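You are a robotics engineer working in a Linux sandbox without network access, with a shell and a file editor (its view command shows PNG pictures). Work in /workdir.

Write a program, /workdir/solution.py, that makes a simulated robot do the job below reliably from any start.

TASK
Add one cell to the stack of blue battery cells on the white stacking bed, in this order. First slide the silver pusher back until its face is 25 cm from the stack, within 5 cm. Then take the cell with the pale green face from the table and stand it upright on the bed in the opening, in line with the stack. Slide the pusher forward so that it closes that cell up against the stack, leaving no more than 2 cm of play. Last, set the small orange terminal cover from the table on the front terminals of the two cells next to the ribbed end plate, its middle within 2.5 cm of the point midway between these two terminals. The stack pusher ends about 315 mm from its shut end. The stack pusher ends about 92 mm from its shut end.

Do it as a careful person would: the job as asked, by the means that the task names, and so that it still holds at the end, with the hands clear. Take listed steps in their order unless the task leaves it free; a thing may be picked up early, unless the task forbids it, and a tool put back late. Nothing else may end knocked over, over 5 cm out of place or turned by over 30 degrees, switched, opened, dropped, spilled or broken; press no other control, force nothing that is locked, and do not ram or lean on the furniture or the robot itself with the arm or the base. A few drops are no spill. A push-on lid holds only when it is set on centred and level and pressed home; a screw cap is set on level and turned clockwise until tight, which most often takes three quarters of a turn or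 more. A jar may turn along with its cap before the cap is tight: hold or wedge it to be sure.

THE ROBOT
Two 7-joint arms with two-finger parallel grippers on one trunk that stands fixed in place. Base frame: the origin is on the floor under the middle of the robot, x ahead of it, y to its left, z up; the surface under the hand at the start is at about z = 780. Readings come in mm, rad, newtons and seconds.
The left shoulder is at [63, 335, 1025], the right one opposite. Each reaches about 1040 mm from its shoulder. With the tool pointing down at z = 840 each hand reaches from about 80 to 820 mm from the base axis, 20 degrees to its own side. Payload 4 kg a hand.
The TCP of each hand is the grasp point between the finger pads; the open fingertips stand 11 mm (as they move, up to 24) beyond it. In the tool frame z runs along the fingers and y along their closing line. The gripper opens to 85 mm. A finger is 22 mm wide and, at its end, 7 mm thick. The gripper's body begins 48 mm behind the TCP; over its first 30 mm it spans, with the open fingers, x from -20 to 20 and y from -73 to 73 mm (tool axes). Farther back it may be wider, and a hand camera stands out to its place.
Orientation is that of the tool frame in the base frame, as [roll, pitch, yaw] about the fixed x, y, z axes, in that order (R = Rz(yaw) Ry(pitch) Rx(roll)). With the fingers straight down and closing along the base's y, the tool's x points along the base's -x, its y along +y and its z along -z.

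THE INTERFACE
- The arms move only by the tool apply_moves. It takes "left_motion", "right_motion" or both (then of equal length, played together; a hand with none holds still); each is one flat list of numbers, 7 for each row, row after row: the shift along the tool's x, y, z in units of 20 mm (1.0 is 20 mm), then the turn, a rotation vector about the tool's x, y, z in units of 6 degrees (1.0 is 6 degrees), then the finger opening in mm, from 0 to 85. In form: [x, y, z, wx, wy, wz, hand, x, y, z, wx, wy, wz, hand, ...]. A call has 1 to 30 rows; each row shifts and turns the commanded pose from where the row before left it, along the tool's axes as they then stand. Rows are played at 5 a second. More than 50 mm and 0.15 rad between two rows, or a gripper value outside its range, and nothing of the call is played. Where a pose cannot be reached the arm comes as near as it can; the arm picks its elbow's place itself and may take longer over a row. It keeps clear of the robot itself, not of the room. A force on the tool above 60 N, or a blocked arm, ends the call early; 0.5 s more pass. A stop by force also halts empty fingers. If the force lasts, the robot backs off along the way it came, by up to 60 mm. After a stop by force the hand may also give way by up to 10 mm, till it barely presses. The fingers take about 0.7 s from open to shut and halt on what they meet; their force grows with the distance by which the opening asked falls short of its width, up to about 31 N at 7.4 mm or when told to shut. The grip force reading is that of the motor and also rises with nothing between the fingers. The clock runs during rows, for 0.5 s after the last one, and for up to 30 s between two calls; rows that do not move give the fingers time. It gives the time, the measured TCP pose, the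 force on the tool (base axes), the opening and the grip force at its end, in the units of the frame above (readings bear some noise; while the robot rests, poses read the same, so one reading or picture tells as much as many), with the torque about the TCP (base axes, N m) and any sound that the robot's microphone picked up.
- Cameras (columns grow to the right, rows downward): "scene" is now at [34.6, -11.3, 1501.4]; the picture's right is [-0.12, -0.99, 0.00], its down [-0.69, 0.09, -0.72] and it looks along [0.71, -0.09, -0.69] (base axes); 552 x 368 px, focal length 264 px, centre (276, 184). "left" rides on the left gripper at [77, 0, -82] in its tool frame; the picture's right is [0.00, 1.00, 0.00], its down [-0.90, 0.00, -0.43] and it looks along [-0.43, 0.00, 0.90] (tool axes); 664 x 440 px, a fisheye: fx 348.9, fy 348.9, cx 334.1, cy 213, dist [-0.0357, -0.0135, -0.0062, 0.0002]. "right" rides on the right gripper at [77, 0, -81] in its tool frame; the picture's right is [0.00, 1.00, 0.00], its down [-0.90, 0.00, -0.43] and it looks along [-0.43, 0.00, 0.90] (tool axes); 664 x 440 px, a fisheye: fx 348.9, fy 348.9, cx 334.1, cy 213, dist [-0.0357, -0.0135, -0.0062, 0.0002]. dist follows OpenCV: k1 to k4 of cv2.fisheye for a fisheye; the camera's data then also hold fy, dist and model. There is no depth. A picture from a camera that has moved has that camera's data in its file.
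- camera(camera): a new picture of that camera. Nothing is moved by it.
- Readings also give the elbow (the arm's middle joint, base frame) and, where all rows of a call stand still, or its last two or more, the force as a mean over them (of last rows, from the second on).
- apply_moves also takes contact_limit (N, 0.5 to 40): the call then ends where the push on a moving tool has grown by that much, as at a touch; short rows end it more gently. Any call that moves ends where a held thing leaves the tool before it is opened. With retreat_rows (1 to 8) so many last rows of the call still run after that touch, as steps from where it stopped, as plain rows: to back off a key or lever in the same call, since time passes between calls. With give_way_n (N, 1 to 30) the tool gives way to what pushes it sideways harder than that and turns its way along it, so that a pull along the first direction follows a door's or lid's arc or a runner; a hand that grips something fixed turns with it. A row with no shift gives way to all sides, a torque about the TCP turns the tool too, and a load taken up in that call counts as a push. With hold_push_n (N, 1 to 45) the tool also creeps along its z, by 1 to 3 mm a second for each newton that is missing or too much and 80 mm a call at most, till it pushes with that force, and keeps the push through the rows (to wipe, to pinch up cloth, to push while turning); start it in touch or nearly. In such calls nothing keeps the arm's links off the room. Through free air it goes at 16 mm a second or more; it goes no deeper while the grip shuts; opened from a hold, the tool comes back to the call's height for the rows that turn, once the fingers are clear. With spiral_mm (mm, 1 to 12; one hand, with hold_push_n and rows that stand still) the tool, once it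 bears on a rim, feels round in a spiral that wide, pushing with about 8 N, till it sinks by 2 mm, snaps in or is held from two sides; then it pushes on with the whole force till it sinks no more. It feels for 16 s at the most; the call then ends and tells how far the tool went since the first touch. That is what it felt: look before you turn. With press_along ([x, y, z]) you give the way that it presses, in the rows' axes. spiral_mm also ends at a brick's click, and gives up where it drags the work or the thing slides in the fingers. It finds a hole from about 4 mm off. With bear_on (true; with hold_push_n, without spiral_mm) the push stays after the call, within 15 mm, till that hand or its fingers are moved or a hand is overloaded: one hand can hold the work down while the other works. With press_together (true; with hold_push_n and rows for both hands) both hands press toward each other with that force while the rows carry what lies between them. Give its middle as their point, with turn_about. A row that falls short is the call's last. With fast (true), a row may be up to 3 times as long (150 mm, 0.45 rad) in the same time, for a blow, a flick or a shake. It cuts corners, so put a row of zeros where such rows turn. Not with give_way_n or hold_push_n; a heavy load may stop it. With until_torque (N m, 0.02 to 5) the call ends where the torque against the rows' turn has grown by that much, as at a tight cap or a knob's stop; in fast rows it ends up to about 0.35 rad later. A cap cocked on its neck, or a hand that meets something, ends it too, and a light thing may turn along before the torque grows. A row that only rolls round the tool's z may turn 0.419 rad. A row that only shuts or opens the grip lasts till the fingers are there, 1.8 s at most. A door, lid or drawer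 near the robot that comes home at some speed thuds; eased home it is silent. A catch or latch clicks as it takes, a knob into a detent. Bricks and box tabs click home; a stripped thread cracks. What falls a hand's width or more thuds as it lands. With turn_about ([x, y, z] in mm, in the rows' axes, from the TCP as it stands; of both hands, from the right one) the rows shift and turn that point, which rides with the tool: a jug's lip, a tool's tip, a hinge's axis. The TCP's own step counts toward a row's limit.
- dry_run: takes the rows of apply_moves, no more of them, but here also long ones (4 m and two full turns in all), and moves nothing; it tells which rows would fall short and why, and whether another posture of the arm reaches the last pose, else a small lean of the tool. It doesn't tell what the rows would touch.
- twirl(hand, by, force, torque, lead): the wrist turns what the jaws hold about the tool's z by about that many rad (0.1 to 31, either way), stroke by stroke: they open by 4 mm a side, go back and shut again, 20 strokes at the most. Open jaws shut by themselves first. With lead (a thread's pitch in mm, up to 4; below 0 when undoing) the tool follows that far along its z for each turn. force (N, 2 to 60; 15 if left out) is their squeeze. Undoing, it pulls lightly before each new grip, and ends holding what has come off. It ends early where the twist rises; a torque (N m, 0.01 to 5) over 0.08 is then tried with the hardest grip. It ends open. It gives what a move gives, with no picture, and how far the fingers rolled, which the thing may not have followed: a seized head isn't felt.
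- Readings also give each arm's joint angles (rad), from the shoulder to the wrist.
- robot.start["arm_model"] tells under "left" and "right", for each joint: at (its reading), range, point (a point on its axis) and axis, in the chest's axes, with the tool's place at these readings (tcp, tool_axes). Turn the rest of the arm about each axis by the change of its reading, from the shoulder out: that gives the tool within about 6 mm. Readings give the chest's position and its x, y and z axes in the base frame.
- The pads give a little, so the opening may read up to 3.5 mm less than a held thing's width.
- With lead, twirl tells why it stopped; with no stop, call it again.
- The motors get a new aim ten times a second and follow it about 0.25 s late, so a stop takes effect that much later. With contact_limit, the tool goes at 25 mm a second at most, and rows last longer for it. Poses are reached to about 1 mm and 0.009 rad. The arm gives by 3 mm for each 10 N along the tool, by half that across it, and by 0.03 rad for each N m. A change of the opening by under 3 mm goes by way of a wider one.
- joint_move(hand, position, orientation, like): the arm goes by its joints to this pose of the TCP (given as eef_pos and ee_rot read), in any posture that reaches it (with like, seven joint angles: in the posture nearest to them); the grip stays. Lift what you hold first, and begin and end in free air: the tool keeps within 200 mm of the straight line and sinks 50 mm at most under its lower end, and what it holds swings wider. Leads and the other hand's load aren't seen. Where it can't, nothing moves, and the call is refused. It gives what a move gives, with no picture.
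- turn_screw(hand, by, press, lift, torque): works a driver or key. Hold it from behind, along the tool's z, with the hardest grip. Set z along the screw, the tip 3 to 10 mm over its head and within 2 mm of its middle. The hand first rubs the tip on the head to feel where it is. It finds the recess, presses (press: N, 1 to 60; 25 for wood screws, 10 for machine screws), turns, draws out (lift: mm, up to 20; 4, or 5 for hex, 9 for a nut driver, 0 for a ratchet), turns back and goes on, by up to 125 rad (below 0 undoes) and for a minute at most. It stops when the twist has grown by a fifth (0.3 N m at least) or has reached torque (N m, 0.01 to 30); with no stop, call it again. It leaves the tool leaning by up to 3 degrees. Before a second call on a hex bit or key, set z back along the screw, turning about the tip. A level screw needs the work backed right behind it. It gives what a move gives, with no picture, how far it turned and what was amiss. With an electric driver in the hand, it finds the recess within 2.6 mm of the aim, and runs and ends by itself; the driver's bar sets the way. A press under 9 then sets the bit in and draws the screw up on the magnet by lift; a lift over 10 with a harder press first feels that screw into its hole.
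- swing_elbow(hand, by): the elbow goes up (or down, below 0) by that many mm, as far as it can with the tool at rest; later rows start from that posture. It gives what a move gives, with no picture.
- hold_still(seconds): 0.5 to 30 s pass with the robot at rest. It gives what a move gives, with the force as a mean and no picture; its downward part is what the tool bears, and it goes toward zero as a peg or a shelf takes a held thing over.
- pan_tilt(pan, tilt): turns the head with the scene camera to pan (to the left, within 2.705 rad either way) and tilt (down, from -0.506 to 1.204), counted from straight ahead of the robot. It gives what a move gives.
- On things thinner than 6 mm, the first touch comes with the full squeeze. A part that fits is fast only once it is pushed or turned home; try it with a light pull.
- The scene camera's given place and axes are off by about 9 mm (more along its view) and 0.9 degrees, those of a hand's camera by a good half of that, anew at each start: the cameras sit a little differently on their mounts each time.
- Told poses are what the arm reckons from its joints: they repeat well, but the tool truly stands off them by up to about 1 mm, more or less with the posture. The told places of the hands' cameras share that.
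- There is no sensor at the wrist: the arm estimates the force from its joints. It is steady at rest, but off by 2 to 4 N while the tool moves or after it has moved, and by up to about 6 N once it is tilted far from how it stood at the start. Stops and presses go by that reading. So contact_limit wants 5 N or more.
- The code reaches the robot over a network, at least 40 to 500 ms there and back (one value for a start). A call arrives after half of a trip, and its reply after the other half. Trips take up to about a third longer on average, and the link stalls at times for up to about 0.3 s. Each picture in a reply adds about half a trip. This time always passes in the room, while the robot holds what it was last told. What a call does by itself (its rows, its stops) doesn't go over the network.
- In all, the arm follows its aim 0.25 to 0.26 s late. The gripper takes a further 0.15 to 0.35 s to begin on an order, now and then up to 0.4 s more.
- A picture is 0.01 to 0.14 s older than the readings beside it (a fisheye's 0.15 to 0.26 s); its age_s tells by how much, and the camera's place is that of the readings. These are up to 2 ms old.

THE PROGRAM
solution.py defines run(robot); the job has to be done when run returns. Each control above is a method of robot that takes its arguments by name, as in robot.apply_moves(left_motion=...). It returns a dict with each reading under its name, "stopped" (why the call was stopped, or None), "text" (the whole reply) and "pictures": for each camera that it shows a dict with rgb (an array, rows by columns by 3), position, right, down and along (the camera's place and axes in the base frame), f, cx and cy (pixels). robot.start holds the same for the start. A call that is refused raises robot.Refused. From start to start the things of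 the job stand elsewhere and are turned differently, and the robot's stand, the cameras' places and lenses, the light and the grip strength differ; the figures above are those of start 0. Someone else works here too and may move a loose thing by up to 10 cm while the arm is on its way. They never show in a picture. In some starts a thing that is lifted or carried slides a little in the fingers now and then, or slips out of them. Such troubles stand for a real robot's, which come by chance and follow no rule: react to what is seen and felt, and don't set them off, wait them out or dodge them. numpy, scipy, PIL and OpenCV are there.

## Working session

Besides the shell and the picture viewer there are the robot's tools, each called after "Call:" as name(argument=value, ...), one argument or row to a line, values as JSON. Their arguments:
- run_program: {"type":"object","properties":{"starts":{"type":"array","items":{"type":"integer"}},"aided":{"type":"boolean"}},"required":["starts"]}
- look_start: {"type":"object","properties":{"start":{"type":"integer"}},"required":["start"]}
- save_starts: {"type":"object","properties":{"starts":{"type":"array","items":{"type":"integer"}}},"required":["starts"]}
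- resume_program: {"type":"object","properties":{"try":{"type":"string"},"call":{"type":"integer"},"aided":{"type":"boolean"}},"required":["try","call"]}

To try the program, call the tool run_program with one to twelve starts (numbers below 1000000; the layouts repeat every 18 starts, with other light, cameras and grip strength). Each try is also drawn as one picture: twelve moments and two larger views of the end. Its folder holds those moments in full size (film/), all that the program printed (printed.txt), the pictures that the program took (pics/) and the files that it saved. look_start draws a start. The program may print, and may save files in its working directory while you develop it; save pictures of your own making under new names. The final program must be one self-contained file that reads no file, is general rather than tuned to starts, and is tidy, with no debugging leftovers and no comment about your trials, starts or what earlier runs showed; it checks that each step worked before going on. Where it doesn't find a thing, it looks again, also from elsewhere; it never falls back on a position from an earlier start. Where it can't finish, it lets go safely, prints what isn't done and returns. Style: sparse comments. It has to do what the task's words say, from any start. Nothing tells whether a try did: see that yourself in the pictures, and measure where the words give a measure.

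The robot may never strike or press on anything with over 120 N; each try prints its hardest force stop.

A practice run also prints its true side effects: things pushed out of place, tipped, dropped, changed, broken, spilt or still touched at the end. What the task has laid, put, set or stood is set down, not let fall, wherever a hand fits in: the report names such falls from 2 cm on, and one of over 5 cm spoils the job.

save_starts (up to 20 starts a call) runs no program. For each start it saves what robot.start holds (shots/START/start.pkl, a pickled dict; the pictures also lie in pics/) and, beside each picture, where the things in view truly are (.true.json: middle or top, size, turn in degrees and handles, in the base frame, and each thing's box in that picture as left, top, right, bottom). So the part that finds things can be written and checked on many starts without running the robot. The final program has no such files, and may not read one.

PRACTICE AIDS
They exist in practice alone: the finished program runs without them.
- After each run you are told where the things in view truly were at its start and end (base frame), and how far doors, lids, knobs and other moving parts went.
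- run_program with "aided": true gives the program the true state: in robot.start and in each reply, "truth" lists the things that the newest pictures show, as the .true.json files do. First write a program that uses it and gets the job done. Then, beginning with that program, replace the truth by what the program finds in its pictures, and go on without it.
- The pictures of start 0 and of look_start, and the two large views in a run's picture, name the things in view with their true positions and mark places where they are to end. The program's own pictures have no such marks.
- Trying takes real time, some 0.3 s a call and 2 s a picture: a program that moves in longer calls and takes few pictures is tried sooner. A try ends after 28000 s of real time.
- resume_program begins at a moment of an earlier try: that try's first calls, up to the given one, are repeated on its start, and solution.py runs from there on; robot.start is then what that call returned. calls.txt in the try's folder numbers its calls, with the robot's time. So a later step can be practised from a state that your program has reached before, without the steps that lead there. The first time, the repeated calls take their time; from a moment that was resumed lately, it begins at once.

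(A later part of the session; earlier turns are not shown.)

```bash
cd /workdir && ls && ls dev && cat dev/p0_head.py dev/p1_arm.py
```

```text
__pycache__
build.sh
dev
ev.sh
lg.sh
pics
runs
shots
solution.py
start0
tab.py
cal1.pkl
cal16.pkl
cal5.pkl
cal8.pkl
cam.py
e1.py
e2.py
e3.py
e4.py
e5.py
e6.py
k1.py
kin.py
l1.py
l2.py
lib0.py
log.txt
mont.py
mount0.npy
p0_head.py
p1_arm.py
p2_vis.py
p3_station.py
p4_job.py
t1.py
t2.py
t3.py
t4.py
t5.py
t6.py
t7.py
t8.py
t_lie.py
t_load.py
u1.py
u2.py
u3.py
u4.py
u5.py
u6.py
u7.py
u8.py
u9.py
vis.py
"""Adds a cell to the battery stack: pusher back, cell in, pusher forward, terminal cover on.

Lengths are in mm, angles in degrees. The left hand works the pusher; the right hand carries.
The arm cannot hold the cell out over the middle of the bed, so it stands the cell on the ledge
in front of the opening and slides it in from there by its near end.
"""
import itertools

import cv2
import numpy as np
from scipy.optimize import least_squares
from scipy.spatial.transform import Rotation as Rot
LOG = open("log.txt", "w")  # DEV
def log(*a): print(*a, file=LOG, flush=True)  # DEV
np.set_printoptions(precision=1, suppress=True, linewidth=200)  # DEV

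UP = np.array([0.0, 0.0, 1.0])
TABLE = 780.0
CLEAR, LOW = TABLE + 310, TABLE + 155
HOVER = 90.0

CELL_LENGTH, CELL_WIDTH, CELL_HEIGHT = 300.0, 26.0, 95.0
TERMINAL_OUT, PITCH = 124.0, 27.0
COVER_LENGTH, COVER_WIDTH, COVER_HEIGHT = 47.0, 26.0, 12.0

# The shape of the machine, in the axes of Station.
BED, LEDGE = -CELL_HEIGHT, 28 - CELL_HEIGHT
LEDGE_FRONT, LEDGE_BACK, FAR_RAIL = -250.0, -152.0, 39.0
PAD_U, RIB_U, RIB_TOP, RIB_BEHIND_FACE = -129.0, -230.0, -9.0, 71.5
SHUT_FROM_FIRST_CELL = 82.0
SLOT, FREE_TABLE = 80.0, (-505.0, 226.0)
RAIL = -80.0
WATCH = -70, -40, 10, 40, 320

OPENING, OPEN_TRAVEL = 250.0, 315.0
MOST_PLAY, CLOSED_TRAVEL = 20.0, 92.0

CAMERA_IN_TOOL = np.array([77.0, 0.0, -81.5])
CAMERA_LEAN = 25.5


class Failed(Exception):
    pass


def axes(yaw):
    """Rows: level direction of the yaw, its left, up."""
    return Rot.from_euler("z", yaw, degrees=True).as_matrix().T


def bearing(v):
    return np.degrees(np.arctan2(v[1], v[0]))


def wrap(angle, period=360.0):
    return (angle + period / 2) % period - period / 2


def leaning(heading, lean):
    """Tool axes: fingers leaning from straight down toward the heading, camera on top."""
    return Rot.from_euler("yz", [-lean, heading], degrees=True).as_matrix() @ np.diag([1.0, -1.0, -1.0])


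def viewing(target, heading, slant, distance):
    """Tool pose whose camera faces the target from that far, slanted from the vertical."""
    R = leaning(heading, slant + CAMERA_LEAN)
    return np.asarray(target) - distance * leaning(heading, slant)[:, 2] - R @ CAMERA_IN_TOOL, R

# ---------------------------------------------------------------- arms

def spin(axis, angle):
    x, y, z = axis
    K = np.array([[0, -z, y], [z, 0, -x], [-y, x, 0]])
    return np.eye(3) + np.sin(angle) * K + (1 - np.cos(angle)) * K @ K


class Kinematics:
    def __init__(self, start, name):
        model, chest = start["arm_model"][name], np.array(start["chest position"], float)
        self.at = np.array(model["at"])
        self.low, self.high = np.array(model["range"]).T
        self.points = np.array(model["point"]) + chest
        self.axes = np.array(model["axis"]) / np.linalg.norm(model["axis"], axis=1)[:, None]
        self.tcp = np.array(model["tcp"]) + chest
        self.tool = Rot.from_matrix(np.array(model["tool_axes"]).T).as_matrix()
        self.outward = np.sign(self.points[1, 1])

    def forward(self, q):
        R, t = np.eye(3), np.zeros(3)
        points, spins = np.empty((7, 3)), np.empty((7, 3))
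        for i in range(7):
            points[i], spins[i] = R @ self.points[i] + t, R @ self.axes[i]
            R = R @ spin(self.axes[i], q[i] - self.at[i])
            t = points[i] - R @ self.points[i]
        return R @ self.tcp + t, R @ self.tool, points, spins

    def solve(self, p, R, q, rounds=50):
        """Joint angles near q that reach the pose with the elbow high, or None."""
        q = np.array(q, float)
        for k in range(rounds):
            tcp, tool, points, spins = self.forward(q)
            miss = np.r_[(p - tcp) / 300, Rot.from_matrix(R @ tool.T).as_rotvec()]
            J = np.vstack([np.cross(spins, tcp - points).T / 300, spins.T])
            inverse = J.T @ np.linalg.inv(J @ J.T + 1e-3 * np.eye(6))
            pull = np.zeros(7)
            if k < rounds - 8:
                pull[:3] = np.cross(spins[:3], points[3] - points[:3]) @ [0, 0.3 * self.outward, 1] / 1500
                pull += 0.5 * (np.maximum(self.low + 0.4 - q, 0) - np.maximum(q - self.high + 0.4, 0))
            dq = inverse @ (miss - J @ pull) + pull
            q = np.clip(q + dq * min(1, 0.4 / (np.abs(dq).max() + 1e-9)), self.low, self.high)
        return q if np.linalg.norm(miss) < 0.005 else None

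    def margin(self, q):
        return min((q - self.low).min(), (self.high - q).min())

    def postures(self, p, R):
        """Postures that reach the pose, the most comfortable first."""
        seeds = [[0.4, 0.5, 0, 1.4, roll, 1.1, turn] for roll in (-1.2, 0, 1.2) for turn in (-1.8, 0, 1.8)]
        found = []
        for q in (self.solve(p, R, seed) for seed in seeds):
            if q is not None and all(np.abs(q - other).max() > 0.5 for other in found):
                found.append(q)
        return sorted(found, key=lambda q: 0.1 * abs(q[4]) + 0.1 * (q[5] < 0) - min(self.margin(q), 0.35)
                      - self.forward(q)[2][3, 2] / 1000)


class Hand:
    """One arm. p and R are its measured pose, aim its commanded one."""

    def __init__(self, robot, name):
        self.robot, self.name = robot, name
        self.arm = Kinematics(robot.start, name)
        self.mount = np.zeros(6)
        self.read(robot.start)
        self.aim = self.p, self.R
        self.opening = min(85.0, self.width)

    def read(self, reply):
        self.p = np.array(reply[self.name + "_eef_pos"], float)
        self.R = Rot.from_euler("xyz", reply[self.name + "_ee_rot"]).as_matrix()
        self.q = np.array(reply[self.name + "_joint angles"], float)
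        self.force = np.array(reply[self.name + "_ft_force"], float)
        self.width = reply[self.name + "_grip_width"]
        self.stopped = reply["stopped"]
        if self.stopped:
            self.aim = self.p, self.R
        log("   .", self.name, reply["clock"], self.p, "off", (self.p - getattr(self, "aim", [self.p])[0]).round(1), "F", self.force, "w", self.width, self.q.round(1), self.stopped or "")  # DEV

    def rows(self, poses, step, turn):
        p, R = self.aim
        for goal, Q in poses:
            w = Rot.from_matrix(R.T @ Q).as_rotvec()
            n = int(np.ceil(max(np.linalg.norm(goal - p) / step, np.degrees(np.linalg.norm(w)) / turn, 1)))
            shift, roll = (goal - p) / n, Rot.from_rotvec(w / n).as_matrix()
            for _ in range(n):
                row = [*(R.T @ shift / 20), *(np.degrees(w / n) / 6), self.opening]
                p, R = p + shift, R @ roll
                yield [float(v) for v in row], (p, R)

    def move(self, *poses, step=40.0, turn=7.0, **options):
        """Straight lines through the poses; tells whether they were played to the end."""
        rows = list(self.rows(poses, step, turn))
        for i in range(0, len(rows), 30):
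            part = rows[i:i + 30]
            self.aim = part[-1][1]
            self.read(self.robot.apply_moves(**{self.name + "_motion": sum((r for r, _ in part), [])}, **options))
            if self.stopped:
                return False
        return True

    def shift(self, by, **options):
        return self.move((self.aim[0] + by, self.aim[1]), **options)

    def rest(self, rows=3):
        return self.move(*[self.aim] * rows)

    def grip(self, opening):
        self.opening = opening
        self.rest()

    def near(self, p, R):
        return np.linalg.norm(self.p - p) < 7 and Rot.from_matrix(self.R.T @ R).magnitude() < 0.05

    def reaches(self, *poses):
        rows = sum((row for row, _ in self.rows(poses, 150, 25)), [])
        try:
            text = self.robot.dry_run(**{self.name + "_motion": rows})["text"]
            log("   dry", text[:150])  # DEV
            return "fall short" not in text
        except self.robot.Refused:
            return False

    def rise(self):
        if self.p[2] < CLEAR - 5:
            self.shift((CLEAR - self.aim[0][2]) * UP)

    def swing(self, p, R):
        """By the joints to a pose in free air, in a comfortable posture."""
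        for q in self.arm.postures(p, R):
            try:
                reply = self.robot.joint_move(hand=self.name, position=p.tolist(), like=q.tolist(),
                                              orientation=Rot.from_matrix(R).as_euler("xyz").tolist())
            except self.robot.Refused:
                log("   refused", q)  # DEV
                continue
            self.aim = p, R
            self.read(reply)
            if self.near(p, R):
                return True
            self.aim = self.p, self.R
        return False

    def go(self, p, R, afresh=False):
        """Over everything on the bench to a pose; tells whether it got there."""
        over, low = (np.array([p[0], p[1], max(p[2], z)]) for z in (CLEAR, LOW))
        log(" go", self.name, p, round(bearing(R[:, 0])), round(np.degrees(np.arccos(-R[2, 2]))))  # DEV
        self.rise()
        if afresh or not self.reaches((over, R), (p, R)):
            if not (self.swing(over, R) and self.reaches((p, R))):
                return False
        if not self.move((over, R), (low, R), (low, R)):
            return False
        return self.feel(p, R) if p[2] < LOW else self.near(p, R)

    def feel(self, p, R):
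        """Slowly to a pose, stopping at a touch; tells whether it got there."""
        return self.move((p, R), step=5, contact_limit=11) and self.near(p, R)

    def draw(self, way, goal, within=0.7):
        """Drags what is held until the tool stands at goal along the way; the aim leads by what the arm gives."""
        for _ in range(12):
            miss = goal - self.p @ way
            if abs(miss) < within:
                return True
            if not self.shift(miss * way, step=5, contact_limit=35):
                break
        return False

    def ease(self):
        self.move((self.p, self.aim[1]), step=5)

    def let_go(self, by=20.0):
        self.grip(min(self.width + by, 85.0))
        self.shift(45 * UP, step=12)
        self.opening = 85.0
        self.rise()
        self.rest(2)
        self.aim = self.p, self.R

    def look(self):
        self.rest(1)
        reply = self.robot.camera(camera=self.name)
        log("   truth", [(t["name"][:9], t.get("centre"), t.get("now"), t.get("yaw"), t.get("tilt")) for t in reply.get("truth", []) if t["name"][:7] in ("green-f", "stack p", "termina") and "button" not in t["name"]])  # DEV
        return View(reply["pictures"][self.name], self.mount)

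    def search(self, find, target, heading, distance, angles=((0, 25), (25, 42), (-20, 38), (45, 15))):
        """What find makes out in a picture of the target, tried from several sides, or None."""
        for turn, slant in angles:
            if self.go(*viewing(target, heading + turn, slant, distance)):
                found = find(self.look())
                log(" found", found)  # DEV
                if found is not None:
                    return found
        return None


def in_step(shifts, **options):
    """Moves both hands at once, each by its list of shifts, one to a row."""
    motions = {hand.name + "_motion": [float(v) for by in rows for v in (*hand.aim[1].T @ by / 20, 0, 0, 0, hand.opening)]
               for hand, rows in shifts.items()}
    reply = next(iter(shifts)).robot.apply_moves(**motions, **options)
    for hand in shifts:
        hand.read(reply)
        hand.aim = hand.p, hand.aim[1]
```

```bash
cd /workdir && cat dev/p2_vis.py dev/p3_station.py
```

```text
# ---------------------------------------------------------------- pictures

class View:
    """A fisheye picture; mount corrects its camera's pose (shift and turn, in the camera's axes)."""

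    def __init__(self, pic, mount):
        self.pic, self.rgb = pic, pic["rgb"]
        told = np.array([pic["right"], pic["down"], pic["along"]], float)
        self.p = np.array(pic["position"], float) + mount[:3] @ told
        self.R = Rot.from_rotvec(mount[3:], degrees=True).as_matrix() @ told
        self.f, self.c, self.k = np.array([pic["f"], pic["fy"]]), np.array([pic["cx"], pic["cy"]]), pic["dist"]

    def bend(self, t):
        return 1 + t ** 2 * (self.k[0] + t ** 2 * (self.k[1] + t ** 2 * (self.k[2] + t ** 2 * self.k[3])))

    def project(self, points):
        v = (np.asarray(points, float) - self.p) @ self.R.T
        r = np.hypot(v[..., :1], v[..., 1:2]) + 1e-9
        t = np.minimum(np.arctan2(r, v[..., 2:]), 1.3)
        return v[..., :2] * t * self.bend(t) / r * self.f + self.c

    def ray(self, pixels):
        m = (np.asarray(pixels, float) - self.c) / self.f
        t = r = np.hypot(m[..., :1], m[..., 1:]) + 1e-9
        for _ in range(10):
            t = r / self.bend(t)
        return np.concatenate([m * np.sin(t) / r, np.cos(t)], -1) @ self.R

    def at_height(self, pixels, z):
        d = self.ray(pixels)
        return self.p + d * (z - self.p[2]) / np.minimum(d[..., 2:], -1e-3)

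    def flatten(self, grid):
        pixels = self.project(grid).astype(np.float32)
        return cv2.remap(self.rgb, pixels[..., 0], pixels[..., 1], cv2.INTER_LINEAR).astype(np.float32)


def patch(centre, frame, along, across, step=1.0):
    """Grid of points round the centre; its rows follow frame[0], its columns frame[1]."""
    i, j = np.arange(-along, along + step / 2, step), np.arange(-across, across + step / 2, step)
    return np.asarray(centre, float) + i[:, None, None] * frame[0] + j[None, :, None] * frame[1]


def correlate(image, pattern, noise=3.0):
    pattern, size = np.float32(pattern - pattern.mean()), pattern.shape[::-1]
    spread = np.maximum(cv2.blur(image * image, size) - cv2.blur(image, size) ** 2, 0)
    return cv2.filter2D(image, -1, pattern / pattern.std() / pattern.size) / np.sqrt(spread + noise ** 2)


def find_terminals(view, grid, least=0.72):
    """Terminals lying along a 1 mm grid's rows, the clearest first.

    A terminal is a white dot on a dark-rimmed pad. In glare only the rim shows; it counts for less.
    """
    grey = view.flatten(grid).mean(2)
    u, v = np.mgrid[-12:13, -6:7]
    dot = correlate(grey, np.clip((4.3 - np.hypot(u, v)) / 2, 0, 1))
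    ends = cv2.erode(cv2.blur(grey, (11, 1)), np.ones((9, 1)))
    sides = cv2.erode(cv2.blur(grey, (1, 21)), np.ones((1, 5)))
    edge = np.max([np.roll(ends, 20, 0), np.roll(ends, -20, 0), np.roll(sides, 10, 1), np.roll(sides, -10, 1)], 0)
    dot *= np.clip(8 * (1 - edge / (cv2.GaussianBlur(grey, (0, 0), 1) + 1)), 0, 1)
    u, v = np.mgrid[-21:22, -11:12]
    rim = correlate(grey, -np.exp(-np.maximum(np.abs(u) - 20, np.abs(v) - 10) ** 2 / 2.5))
    score = np.maximum(dot, least + 0.1 * (rim - least))
    peaks = (score > least) & (score == cv2.dilate(score, np.ones((31, 19))))
    found = []
    for i, j in sorted(np.argwhere(peaks[1:-1, 1:-1]) + 1, key=lambda at: -score[tuple(at)]):
        point, match = grid[i, j].copy(), dot if dot[i, j] == score[i, j] else rim
        for (a, b, c), way in ((match[i - 1:i + 2, j], grid[1, 0]), (match[i, j - 1:j + 2], grid[0, 1])):
            point += (way - grid[0, 0]) * np.clip((c - a) / (2 * (2 * b - a - c) + 1e-9), -1, 1)
        found.append(point)
    return np.reshape(found, (-1, 3))


def has_blue_band(view, top, yaw):
    """Whether a cell's top lies there: bright, and bluer in the middle than on either side of it."""
    red, _, blue = view.flatten(patch(top, axes(yaw), 90, 7)).transpose(2, 0, 1)
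    before, band, after = (np.median(1 - red[part] / (blue[part] + 1)) for part in np.s_[:55, 66:115, 126:])
    log("   band", top, round(before, 2), round(band, 2), round(after, 2), blue[66:115].min(), blue[66:115].mean())  # DEV
    return band > max(before, after) + 0.04 and blue[66:115].min() > 0.75 * blue[66:115].mean() > 90


def find_cell(view, centre, reach, yaws):
    """Top middle and yaw of an upright cell whose top is level with the centre, or None."""
    for yaw in yaws:
        dots = find_terminals(view, patch(centre, axes(yaw), *reach))
        for a, b in ((a, b) for i, a in enumerate(dots) for b in dots[:i]):
            length, turn = np.linalg.norm(a - b), wrap(bearing(a - b) - yaw, 180)
            if abs(length - 2 * TERMINAL_OUT) < 7 and abs(turn) < 7 and has_blue_band(view, (a + b) / 2, yaw + turn):
                return (a + b) / 2, yaw + turn
    return None


def find_lying_cell(view, centre, reach):
    """Middle and yaw of the upper face of a cell on its side, or None. It is blue, or pale with two black stripes."""
    points, yaws = [], []
    for yaw in range(0, 180, 2):
        grid = patch(centre, axes(yaw), reach + 150, reach + 50, step=2)
        red, _, blue = cv2.blur(view.flatten(grid), (1, 5)).transpose(2, 0, 1)
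        line, face = cv2.dilate(red, np.ones((131, 1))), np.ones((131, 25))
        striped = np.maximum(np.roll(line, 19, 1), np.roll(line, -19, 1)) < 0.6 * cv2.erode(red, face)
        plain = cv2.erode((blue - red) / (blue + 30), np.ones((139, 39))) > 0.3
        hits = grid[(striped | plain) & (np.linalg.norm(grid - centre, axis=2) < reach)]
        points, yaws = points + list(hits), yaws + [yaw] * len(hits)
    log("   lying", len(points), *((np.mean(points, 0), np.std(points, 0), sorted(set(yaws))) if points else ()))  # DEV
    if len(points) < 4 or np.std(points, 0).max() > 15:
        return None
    return np.mean(points, 0), np.degrees(np.angle(np.exp(2j * np.radians(yaws)).sum())) / 2


def find_cover(view, centre, frame, reach):
    """Middle and yaw of the orange cover, its middle level with the centre, or None."""
    grid = patch(centre, frame, *reach)
    red, green, blue = cv2.GaussianBlur(view.flatten(grid), (0, 0), 0.8).transpose(2, 0, 1)
    orange = (red - blue > 0.25 * red + 15) & (red - green > 0.6 * (green - blue))
    mask = cv2.morphologyEx(orange.astype(np.uint8), cv2.MORPH_OPEN, np.ones((3, 3)))
    for outline in cv2.findContours(mask, cv2.RETR_EXTERNAL, cv2.CHAIN_APPROX_NONE)[0]:
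        corners = grid[0, 0] + cv2.boxPoints(cv2.minAreaRect(outline))[:, ::-1] @ frame[:2]
        short, long = sorted([corners[1] - corners[0], corners[2] - corners[1]], key=np.linalg.norm)
        width, length = np.linalg.norm(short), np.linalg.norm(long)
        left, top, columns, rows = cv2.boundingRect(outline)
        filled = mask[top:top + rows, left:left + columns].sum() / ((width + 1) * (length + 1))
        log("   blob", corners.mean(0), round(width), round(length), round(filled, 2), view.flatten(patch(corners.mean(0), frame, 5, 5)).mean((0, 1))) if length > 25 else 0  # DEV
        if -6 < length - COVER_LENGTH < 12 and -5 < width - COVER_WIDTH < 12 and filled > 0.8:
            return corners.mean(0), bearing(long)
    return None

# ---------------------------------------------------------------- the stack and its pusher

def stack_pattern(points, scales=(1.0,)):
    """The points that lie most like the terminals of a stack of cells, and their places on that lattice."""
    best, found = 0.0, (np.zeros((0, 3)), np.zeros((0, 2)))
    for yaw, scale, front in itertools.product(range(-30, 31), scales, points):
        flat = (points - front) @ axes(yaw)[:2].T * scale
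        place = np.c_[2 * TERMINAL_OUT * (flat[:, 0] > TERMINAL_OUT), PITCH * np.round(flat[:, 1] / PITCH)]
        fit = 1 - (np.linalg.norm(flat - place, axis=1) / 5) ** 2
        paired = (fit > 0) & (((place[:, 1:] == place[:, 1]) @ (fit > 0).astype(int)) == 2)
        if fit[paired].sum() > best:
            best, found = fit[paired].sum(), (points[paired], place[paired])
    return found


def adjust(sightings, marks, mount):
    """The camera's mount and the marks' places that best explain the sightings (picture, mark numbers, pixels)."""
    def misses(x):
        points = x[6:].reshape(-1, 3)
        seen = [(View(pic, x[:6]).project(points[which]) - pixels).ravel() / 0.5 for pic, which, pixels in sightings]
        return np.concatenate(seen + [x[:3] / 3, x[3:6] / 0.6, (points - marks).ravel() / 50])

    x = least_squares(misses, np.r_[mount, marks.ravel()], loss="soft_l1", x_scale="jac", max_nfev=40).x
    return x[6:].reshape(-1, 3), x[:6]


class Station:
    """Axes of the stack: u along the cells, v toward the pusher, w up, from the top middle of the last cell."""

    def __init__(self, terminals, places):
        spread = terminals - terminals.mean(0)
        nominal = places - places.mean(0)
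        self.yaw = np.degrees(np.angle(np.sum((spread[:, :2] @ [1, 1j]) * (nominal @ [1, -1j]))))
        self.frame = axes(self.yaw)
        flat = terminals @ self.frame.T
        rows = np.unique(places[:, 1])
        across = np.array([flat[places[:, 1] == row, 1].mean() for row in rows])
        along = np.median(flat[:, 0] - places[:, 0]) + TERMINAL_OUT
        self.origin = np.array([along, across[-1], np.median(flat[:, 2])]) @ self.frame
        self.cells = across - across[-1]
        self.first_top = flat[places[:, 1] == rows[0], 2].mean() - self.origin[2]

    def at(self, u, v, w):
        return self.origin + np.array([u, v, w]) @ self.frame

    def of(self, point):
        return (point - self.origin) @ self.frame.T


def survey(hand):
    """Finds the stack, and on its terminals the true mount of this hand's camera."""
    scales = np.arange(0.94, 1.07, 0.015)
    for y, slant in ((-150, 30), (100, 30), (-400, 30), (-150, 15)):
        if hand.go(*viewing([800, y, TABLE + 190], 0, slant, 370), afresh=True):
            grid = patch([880, y, TABLE + 190], axes(0), 280, 280)
            marks, places = stack_pattern(find_terminals(hand.look(), grid), scales)
            if len(marks) >= 6:
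                break
    else:
        raise Failed("the stack was not found")
    station, sightings = Station(marks, places), []
    log(" coarse", len(marks), station.origin, station.yaw, station.cells)  # DEV
    for u, v, turn, slant, distance in ((-60, -40, 0, 30, 350), (-90, -50, 0, 50, 330), (-25, -50, 0, 25, 300),
                                        (-100, 70, 0, 20, 280), (-70, -20, -25, 35, 310), (-25, -50, 50, 30, 300), WATCH):
        if not hand.go(*viewing(station.at(u, v, 0), station.yaw + turn, slant, distance)):
            continue
        view, which = hand.look(), []
        dots = find_terminals(view, patch(station.at(0, -50, 0), station.frame, 170, 150), 0.78)
        dots = dots[np.abs(np.abs(station.of(dots)[:, 0]) - TERMINAL_OUT) < 15]
        for dot in dots:
            apart = np.linalg.norm((marks - dot)[:, :2], axis=1)
            which.append(apart.argmin() if apart.min() < 12 else len(marks))
            marks = marks if apart.min() < 12 else np.vstack([marks, dot])
        sightings.append((view.pic, np.array(which, int), view.project(dots)))
        marks, hand.mount = adjust(sightings, marks, hand.mount)
        terminals, places = stack_pattern(marks, scales)
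        if len(terminals) >= 6:
            station = Station(terminals, places)
        log(" survey", len(dots), len(marks), len(terminals), hand.mount, station.origin, round(station.yaw, 2), station.cells, round(station.first_top, 1))  # DEV
    if len(sightings) < 4 or np.abs(np.diff(station.cells) - PITCH).max() > 3:
        raise Failed("the stack could not be measured")
    return station


def pusher_face(view, station):
    """v of the edge of the pusher's black front pad against the white bed, or None."""
    grid = patch(station.at(PAD_U, 260, 0), station.frame, 7, 235)
    v, grey = station.of(grid[0])[:, 1], np.median(view.flatten(grid).mean(2), axis=0)
    contrast = [np.median(grey[i - 16:i - 2]) / (grey[i + 3:i + 20].max() + 10) * (grey[i + 20] > 0)
                - grey[i + 2] / (grey[i - 2] + 1) for i in range(16, len(v) - 20)]
    i = int(np.argmax(contrast)) + 16
    fall = np.maximum(-np.diff(grey[i - 4:i + 5]), 0) ** 2
    return fall @ (v[i - 4:i + 4] + 0.5) / fall.sum() if max(contrast) > 0.8 else None
```

```bash
cd /workdir && cat dev/p4_job.py; cat dev/t_load.py; cat lg.sh ev.sh build.sh
```

```text
def find_pusher(hand, station, guess):
    """v of the pusher's face, seen from a little behind it."""
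    for _ in range(5):
        beside, face = guess + 50, None
        if hand.go(*viewing(station.at(PAD_U, beside, 0), station.yaw, 20, 260)):
            face = pusher_face(hand.look(), station)
        log(" face", beside, face)  # DEV
        if face is not None and 15 < beside - face < 110:
            return face
        guess = (guess + 120) % 420 if face is None else face
    raise Failed("the pusher was not found")


def take_pusher(hand, station, guess):
    for _ in range(3):
        guess = find_pusher(hand, station, guess)
        p, R = station.at(RIB_U, guess + RIB_BEHIND_FACE, RIB_TOP), leaning(station.yaw, 30)
        hand.grip(50)
        if hand.go(p + 40 * UP, R) and hand.feel(p, R):
            hand.grip(0)
            if 1.5 < hand.width < 10:
                return
        hand.let_go(45)
    raise Failed("the pusher's rib could not be gripped")


def slide_pusher(hand, station, face, within):
    way = station.frame[1]
    hand.draw(way, station.origin @ way + face + RIB_BEHIND_FACE, within)


def open_pusher(hand, station):
    # The opening and the travel from the shut end are both given; aim between what they call for.
    by_opening = CELL_WIDTH / 2 + OPENING
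    by_travel = station.cells[0] + SHUT_FROM_FIRST_CELL + OPEN_TRAVEL
    goal, face = np.clip((by_opening + by_travel) / 2, by_opening - 25, by_opening + 25), 150
    for _ in range(3):
        take_pusher(hand, station, face)
        slide_pusher(hand, station, goal, 2.0)
        hand.ease()
        hand.let_go(40)
        face = find_pusher(hand, station, goal)
        if abs(face - goal) < 15:
            return face
    raise Failed("the pusher would not slide back")


def gap_to_stack(view, station):
    """Gap between the new cell and the stack, by their terminals, or None."""
    gaps = []
    for u in (-TERMINAL_OUT, TERMINAL_OUT):
        v = station.of(find_terminals(view, patch(station.at(u, 50, 0), station.frame, 35, 75)))[:, 1]
        last, new = v[np.abs(v) < 6], v[v > CELL_WIDTH - 6]
        if len(last) and len(new):
            gaps.append(new[0] - last[0] - CELL_WIDTH)
    log(" gaps", gaps)  # DEV
    return np.mean(gaps) if len(gaps) == 2 and np.ptp(gaps) < 5 else None


def close_pusher(hand, watcher, station, face):
    def measure():
        u, v, turn, slant, distance = WATCH
        gap = watcher.search(lambda view: gap_to_stack(view, station), station.at(u, v, 0), station.yaw + turn,
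                             distance, angles=((0, slant), (5, slant + 10), (10, slant - 8)))
        if gap is None:
            raise Failed("the new cell was not seen beside the stack")
        return gap

    # Go as near to the given travel from the shut end as the allowed play lets.
    touching = 1.5 * CELL_WIDTH
    play = np.clip(station.cells[0] + SHUT_FROM_FIRST_CELL + CLOSED_TRAVEL - touching, 1.0, MOST_PLAY - 3)
    for _ in range(3):
        take_pusher(hand, station, face)
        slide_pusher(hand, station, touching + play + 8, 2.0)
        for _ in range(5):
            excess = measure() - play
            if excess < 0.8:
                break
            hand.rest(1)
            slide_pusher(hand, station, station.of(hand.p)[1] - RIB_BEHIND_FACE - min(excess, 15), 0.6)
        hand.ease()
        hand.let_go(40)
        gap = measure()
        if gap < MOST_PLAY - 0.8:
            return
        face = touching + gap
    raise Failed("the pusher did not close the cell up")


# ---------------------------------------------------------------- the cell

def headings(yaw):
    """Both ways of facing along a line, the handier one for the right arm first."""
    return sorted((wrap(yaw - 70) + 70, wrap(yaw + 110) + 70), key=lambda heading: abs(heading - 70))


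def locate_cell(hand, station, place):
    """Middle of the loose cell's uppermost face and its yaw, or None if it isn't at that place."""
    if place == "table":
        for y in (80, -180, 300):
            spot = np.array([station.at(-500, 0, 0)[0], y, TABLE])
            found = hand.search(lambda view: find_cell(view, spot + CELL_HEIGHT * UP, (320, 320), range(0, 180, 8))
                                or find_lying_cell(view, spot + CELL_WIDTH * UP, 220),
                                spot + CELL_HEIGHT * UP, 70, 400, angles=((0, 25), (30, 40), (-40, 20)))
            if found is not None:
                return found
        return None
    middle = station.at(-200, SLOT, LEDGE - BED) if place == "ledge" else station.at(0, SLOT, 0)
    yaws = station.yaw + np.array([0, -8, 8, -16, 16])
    return hand.search(lambda view: find_cell(view, middle, (220, 62), yaws), middle - 25 * station.frame[0],
                       station.yaw, 320, angles=((0, 30), (25, 42), (-20, 35)))


def sees_terminal(hand, spot, frame, within=5.0):
    dots = find_terminals(hand.look(), patch(spot, frame, 40, 25))
    log(" terminal", spot, dots - spot)  # DEV
    return any(np.linalg.norm(dots - spot, axis=1) < within)


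def lay_out(hand, station, middle):
    """Drags the fallen cell by its ends till it lies along the table between the arms; gives its middle and yaw."""
    spot = station.at(*FREE_TABLE, middle[2] - station.origin[2])
    for _ in range(8):
        found = hand.search(lambda view: find_lying_cell(view, middle, 170), middle, 70, 430,
                            angles=((0, 12), (30, 20), (-30, 20)))
        if found is None:
            break
        middle, yaw = found[0], wrap(found[1] - 90, 180) + 90
        ends = [(middle + out * axes(yaw)[0], spot + out * station.frame[1]) for out in (115, -115)]
        end, goal = max(ends, key=lambda pair: np.linalg.norm(pair[0] - pair[1]))
        if np.linalg.norm(goal - end) < 40:
            return middle, yaw
        hand.opening, R = 0.0, leaning(70, 15)
        if hand.go(end + 31 * UP, R, afresh=True):
            hand.move(*[hand.aim] * 5, (hand.aim[0] + goal - end, R), step=8, hold_push_n=22)
            middle = middle + (goal - end) / 2
        hand.let_go()
    raise Failed("the fallen cell could not be laid out")


def stand_up(left, right, station, middle):
    """The fallen cell is too wide for the fingers: both hands press on its ends and swing it up by one long edge."""
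    def swing(shifts):
        in_step({left: shifts, right: shifts}, hold_push_n=20, press_together=True)

    for sign in (1, -1):
        middle, yaw = lay_out(right, station, middle)
        along, side = axes(yaw)[0], sign * axes(yaw)[1]
        turns = Rot.from_rotvec(np.outer(range(0, 91, 5), np.cross(side, UP)), degrees=True)
        arc = np.diff(turns.apply(80 * side + 16 * UP), axis=0)
        for hand, end in ((left, 1), (right, -1)):
            hand.opening = 0.0
            p = middle + end * (CELL_LENGTH / 2 + 35) * along + 32 * side + 4 * UP
            if not hand.go(p, leaning(yaw + 90 + 70 * end, 35), afresh=True):
                raise Failed("the fallen cell is out of reach")
        swing([0 * UP] * 12 + list(arc[:12]))
        edge = middle - CELL_HEIGHT / 2 * side - CELL_WIDTH * UP
        spot = edge + turns[12].apply(CELL_HEIGHT * side + CELL_WIDTH / 2 * UP) - TERMINAL_OUT * along
        right_way_up = sees_terminal(right, spot, turns[12].apply([along, UP]), 15)
        swing(arc[12:] if right_way_up else -arc[11::-1])
        in_step({left: [3 * along] * 6, right: [-3 * along] * 6})
        left.let_go()
        right.let_go()
        park(left)
        if right_way_up:
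            return


def grip_cell(hand, p, R):
    if hand.move((p + 50 * UP, R)) and hand.feel(p, R):
        hand.grip(0)
        if abs(hand.width - CELL_WIDTH) < 4:
            return True
    hand.let_go(35)
    return False


def set_down(hand, p, R, spare=12.0):
    """Lowers what is held until it bears, at about that pose."""
    hand.move((p - spare * UP, R), step=2.5, contact_limit=10)


def carry_to_ledge(hand, station, top, yaw):
    for lean, heading in ((lean, heading) for lean in (50, 40, 25) for heading in headings(yaw)):
        # The gripper's body must stay above the cell's top.
        depth = min(48 * np.cos(np.radians(lean)) - 20 * np.sin(np.radians(lean)) - 8, 20)
        back = 8 * lean / 50
        p, R = top - back * axes(heading)[0] - depth * UP, leaning(heading, lean)
        goal, Q = station.at(LEDGE_FRONT + 28 - back, SLOT, LEDGE - BED - depth), leaning(station.yaw, lean)
        high = station.origin[2] + 12 + CELL_HEIGHT - depth
        way = [(p + (high - p[2]) * UP, R), (goal - 110 * station.frame[0] + (high - goal[2]) * UP, Q),
               (goal + 30 * UP, Q)]
        if hand.arm.postures(p, R) and hand.go(p + HOVER * UP, R, afresh=True) and hand.reaches((p, R), *way):
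            break
    else:
        raise Failed("the cell is out of reach")
    hand.grip(65)
    if not (sees_terminal(hand, top + TERMINAL_OUT * axes(heading)[0], axes(heading)) and grip_cell(hand, p, R)):
        return False
    carried = hand.shift(25 * UP, step=6) and hand.move(*way, step=25, turn=5)
    hand.look()  # DEV
    held = abs(hand.width - CELL_WIDTH) < 4
    if held and carried:
        set_down(hand, goal, Q)
    elif held:
        hand.move((hand.aim[0] + (high - hand.aim[0][2]) * UP, hand.aim[1]), way[0], (p + 30 * UP, R), step=15, turn=4)
        set_down(hand, p, R)
    hand.let_go()
    return held and carried


def slide_in(hand, station, top, yaw):
    """By its near end, slides the cell off the ledge, tips its far end on to the bed and lowers it in line."""
    lean, inset, depth = 45, 18.0, 20.0
    start = top + (inset - CELL_LENGTH / 2) * axes(yaw)[0] - depth * UP

    def holding(u, w, pitch):
        """Tool pose with the cell's far lower edge at u, w and its near end raised by the pitch."""
        tipped = Rot.from_euler("y", pitch, degrees=True).apply([inset - CELL_LENGTH, 0, CELL_HEIGHT - depth])
        return station.at(*(tipped + [u, SLOT, w])), leaning(station.yaw, lean - pitch)

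    span = FAR_RAIL + 14 - LEDGE_BACK
    pitch = np.degrees(np.arcsin((LEDGE - BED) / span))
    inside = LEDGE_BACK + 7 + CELL_LENGTH
    if not hand.go(start + HOVER * UP, leaning(yaw, lean)):
        raise Failed("the cell on the ledge is out of reach")
    hand.grip(55)
    if not (sees_terminal(hand, top - TERMINAL_OUT * axes(yaw)[0], axes(yaw)) and grip_cell(hand, start, leaning(yaw, lean))):
        return False
    # While the cell overhangs, the hand holds its near end down on the ledge.
    level = [holding(LEDGE_BACK + CELL_LENGTH / 2 + over, LEDGE - press, 0)
             for over, press in ((-20, 1), (10, 4), (35, 10), (span - CELL_LENGTH / 2, 17))]
    done = hand.move(*level, step=6, turn=2)
    hand.look()  # DEV
    done = done and hand.move(holding(LEDGE_BACK + span, BED, pitch), step=3, turn=1)
    hand.look()  # DEV
    done = done and hand.move(holding(LEDGE_BACK + span + 20, BED + 2, pitch), holding(inside - 2, BED + 2, pitch), step=8)
    hand.look()  # DEV
    done = done and hand.move(holding(inside, BED + 2, 1), step=4, turn=1)
    hand.look()  # DEV
    done = done and hand.move(holding(inside, BED, 0), step=2)
    hand.look()  # DEV
    if done:
        hand.draw(station.frame[0], holding(CELL_LENGTH / 2 + 1, BED, 0)[0] @ station.frame[0], 1.0)
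        hand.ease()
    hand.let_go()
    return done


def load_cell(hand, helper, station):
    likeliest = "table"
    for _ in range(10):
        for place in sorted(("table", "ledge", "bed"), key=lambda place: place != likeliest):
            found = locate_cell(hand, station, place)
            if found is not None:
                break
        else:
            raise Failed("the cell was not found")
        top, yaw = found
        if place == "bed":
            log(" on bed", station.of(found[0]), found[1])  # DEV
            return
        if place == "ledge":
            likeliest = "bed" if slide_in(hand, station, top, yaw) else "ledge"
        elif top[2] > TABLE + CELL_HEIGHT / 2:
            likeliest = "ledge" if carry_to_ledge(hand, station, top, yaw) else "table"
        else:
            stand_up(helper, hand, station, top)
            likeliest = "table"
    raise Failed("the cell could not be stood on the bed")


# ---------------------------------------------------------------- the cover

def locate_cover(hand, station):
    """Middle and yaw of the cover: on the table, or where it may have come to rest on the machine."""
    table = [(station.at(-520, v, TABLE - station.origin[2]), (230, 280), 430, 30) for v in (-70, 210, -300, 480)]
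    machine = [(station.at(u, -20, w), (reach, 190), 300, 0)
               for u, w, reach in ((0, 0, 170), (-200, LEDGE, 75), (-310, RAIL, 75), (0, BED, 170))]
    for spot, reach, distance, heading in table[:3] + machine + table[3:]:
        middle = spot + COVER_HEIGHT / 2 * UP
        found = hand.search(lambda view: find_cover(view, middle, station.frame, reach), middle, heading, distance,
                            angles=((0, 18), (45, 30)))
        if found is not None:
            return found
    raise Failed("the cover was not found")


def holding_cover(middle, heading):
    return middle - 6 * axes(heading)[0] + 20 * UP, leaning(heading, 30)


def take_cover(hand, middle, yaw):
    """Grips the cover by its ends, from whichever side is free, and lifts it."""
    for heading in headings(yaw + 90):
        p, R = holding_cover(middle, heading)
        if not any(hand.arm.margin(q) > 0.08 for q in hand.arm.postures(p, R)):
            continue
        hand.opening = 66.0
        if not (hand.go(p + HOVER * UP, R, afresh=True) and hand.reaches((p, R))):
            continue
        found = find_cover(hand.look(), middle, axes(heading), (130, 130))
        log(" cover", found)  # DEV
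        if found is None or np.linalg.norm(found[0] - middle) > 12 or abs(wrap(found[1] - yaw, 180)) > 15:
            return False
        p, R = holding_cover(found[0], heading + wrap(found[1] + 90 - heading, 180))
        if hand.feel(p + 70 * UP, R) and hand.feel(p, R):
            hand.grip(0)
            if abs(hand.width - COVER_LENGTH) < 5 and hand.shift(25 * UP, step=8):
                return True
            hand.let_go()
            return False
    return False


def fit_cover(hand, station):
    goal = station.at(-TERMINAL_OUT, station.cells[:2].mean(), max(station.first_top, 0) + COVER_HEIGHT / 2)
    p, R = holding_cover(goal - [3, 3, 0] @ station.frame, station.yaw)
    for _ in range(6):
        if not take_cover(hand, *locate_cover(hand, station)):
            continue
        way = [(hand.aim[0] + (p[2] + 35 - hand.aim[0][2]) * UP, hand.aim[1]), (p + 35 * UP, R), (p + 15 * UP, R)]
        if hand.reaches(*way):
            hand.move(*way, step=25, turn=5)
        else:
            hand.go(p + 15 * UP, R)
        hand.look()  # DEV
        if hand.width < COVER_WIDTH / 2:
            hand.let_go()
            continue
        set_down(hand, p, R, 7)
        hand.let_go(12)
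        found = hand.search(lambda view: find_cover(view, goal, station.frame, (80, 80)), goal, station.yaw, 260)
        if found is not None and np.linalg.norm(found[0] - goal) < 15:
            return
    raise Failed("the cover could not be set on the terminals")


# ---------------------------------------------------------------- the job

def park(hand, afresh=False):
    hand.go(np.array([400, 480 * hand.arm.outward, CLEAR + 80]), leaning(0, 25), afresh)


def run(robot):
    left, right = Hand(robot, "left"), Hand(robot, "right")
    to_do = ["slide the pusher back", "stand the cell on the bed", "close the cell up", "set the cover on"]
    try:
        park(left, afresh=True)
        station = survey(right)
        face = open_pusher(left, station)
        to_do.pop(0)
        park(left)
        load_cell(right, left, station)
        to_do.pop(0)
        u, v, turn, slant, distance = WATCH
        right.go(*viewing(station.at(u, v, 0), station.yaw + turn, slant, distance))
        close_pusher(left, right, station, face)
        to_do.pop(0)
        park(left)
        fit_cover(right, station)
        print("Done.")
    except (Failed, robot.Refused) as why:
        print(f"Stopped: {why}. Not done: {', '.join(to_do)}.")
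    for hand in (left, right):
        if hand.opening == 0 and hand.width > 1:
            hand.ease()
            hand.shift((TABLE + 20 - hand.p[2]) * UP, step=5, contact_limit=10)
            hand.let_go()
        park(hand)


def run(robot):
    left, right = Hand(robot, "left"), Hand(robot, "right")
    station = survey(right)
    load_cell(right, left, station)
#!/bin/sh
# lg.sh run from-pattern count
sed -n "/$2/,\$p" /workdir/runs/$1/log.txt | grep -v "dry every" | sed -E "s/\('stack pus', \[[^]]*\], ([-0-9.]+), None, None\)/P \1/; s/\('green-fac', /C /; s/\('terminal ', /T /; s/None, //g; s/\.0([],)])/\1/g; s/np.float64//g; s/array//g; s/ +/ /g" | cut -c1-175 | head -${3:-60}
#!/bin/sh
# ev.sh run : notable events
grep -n "truth\|lying\|stopped\|refused\|fall short\|terminal \[\|found None\|gaps" /workdir/runs/$1/log.txt | sed -E "s/\('stack pus', \[[^]]*\], ([-0-9.]+), None, None\)/P \1/; s/\('green-fac', /C /; s/\('terminal ', /T /; s/None, //g; s/\.0([],)])/\1/g; s/np.float64//g; s/array//g; s/ +/ /g; s/off \[[^]]*\]//; s/\[[^]]*\] stopped in/STOP/; s/\((right|left) hand\)//" | awk '{k=$0; sub(/^[0-9]+:/,"",k); if (k!=p) print; p=k}' | cut -c1-150
cd /workdir && cat dev/p0_head.py dev/p1_arm.py dev/p2_vis.py dev/p3_station.py dev/p4_job.py $1 > solution.py && python -m py_compile solution.py && wc -l solution.py
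```

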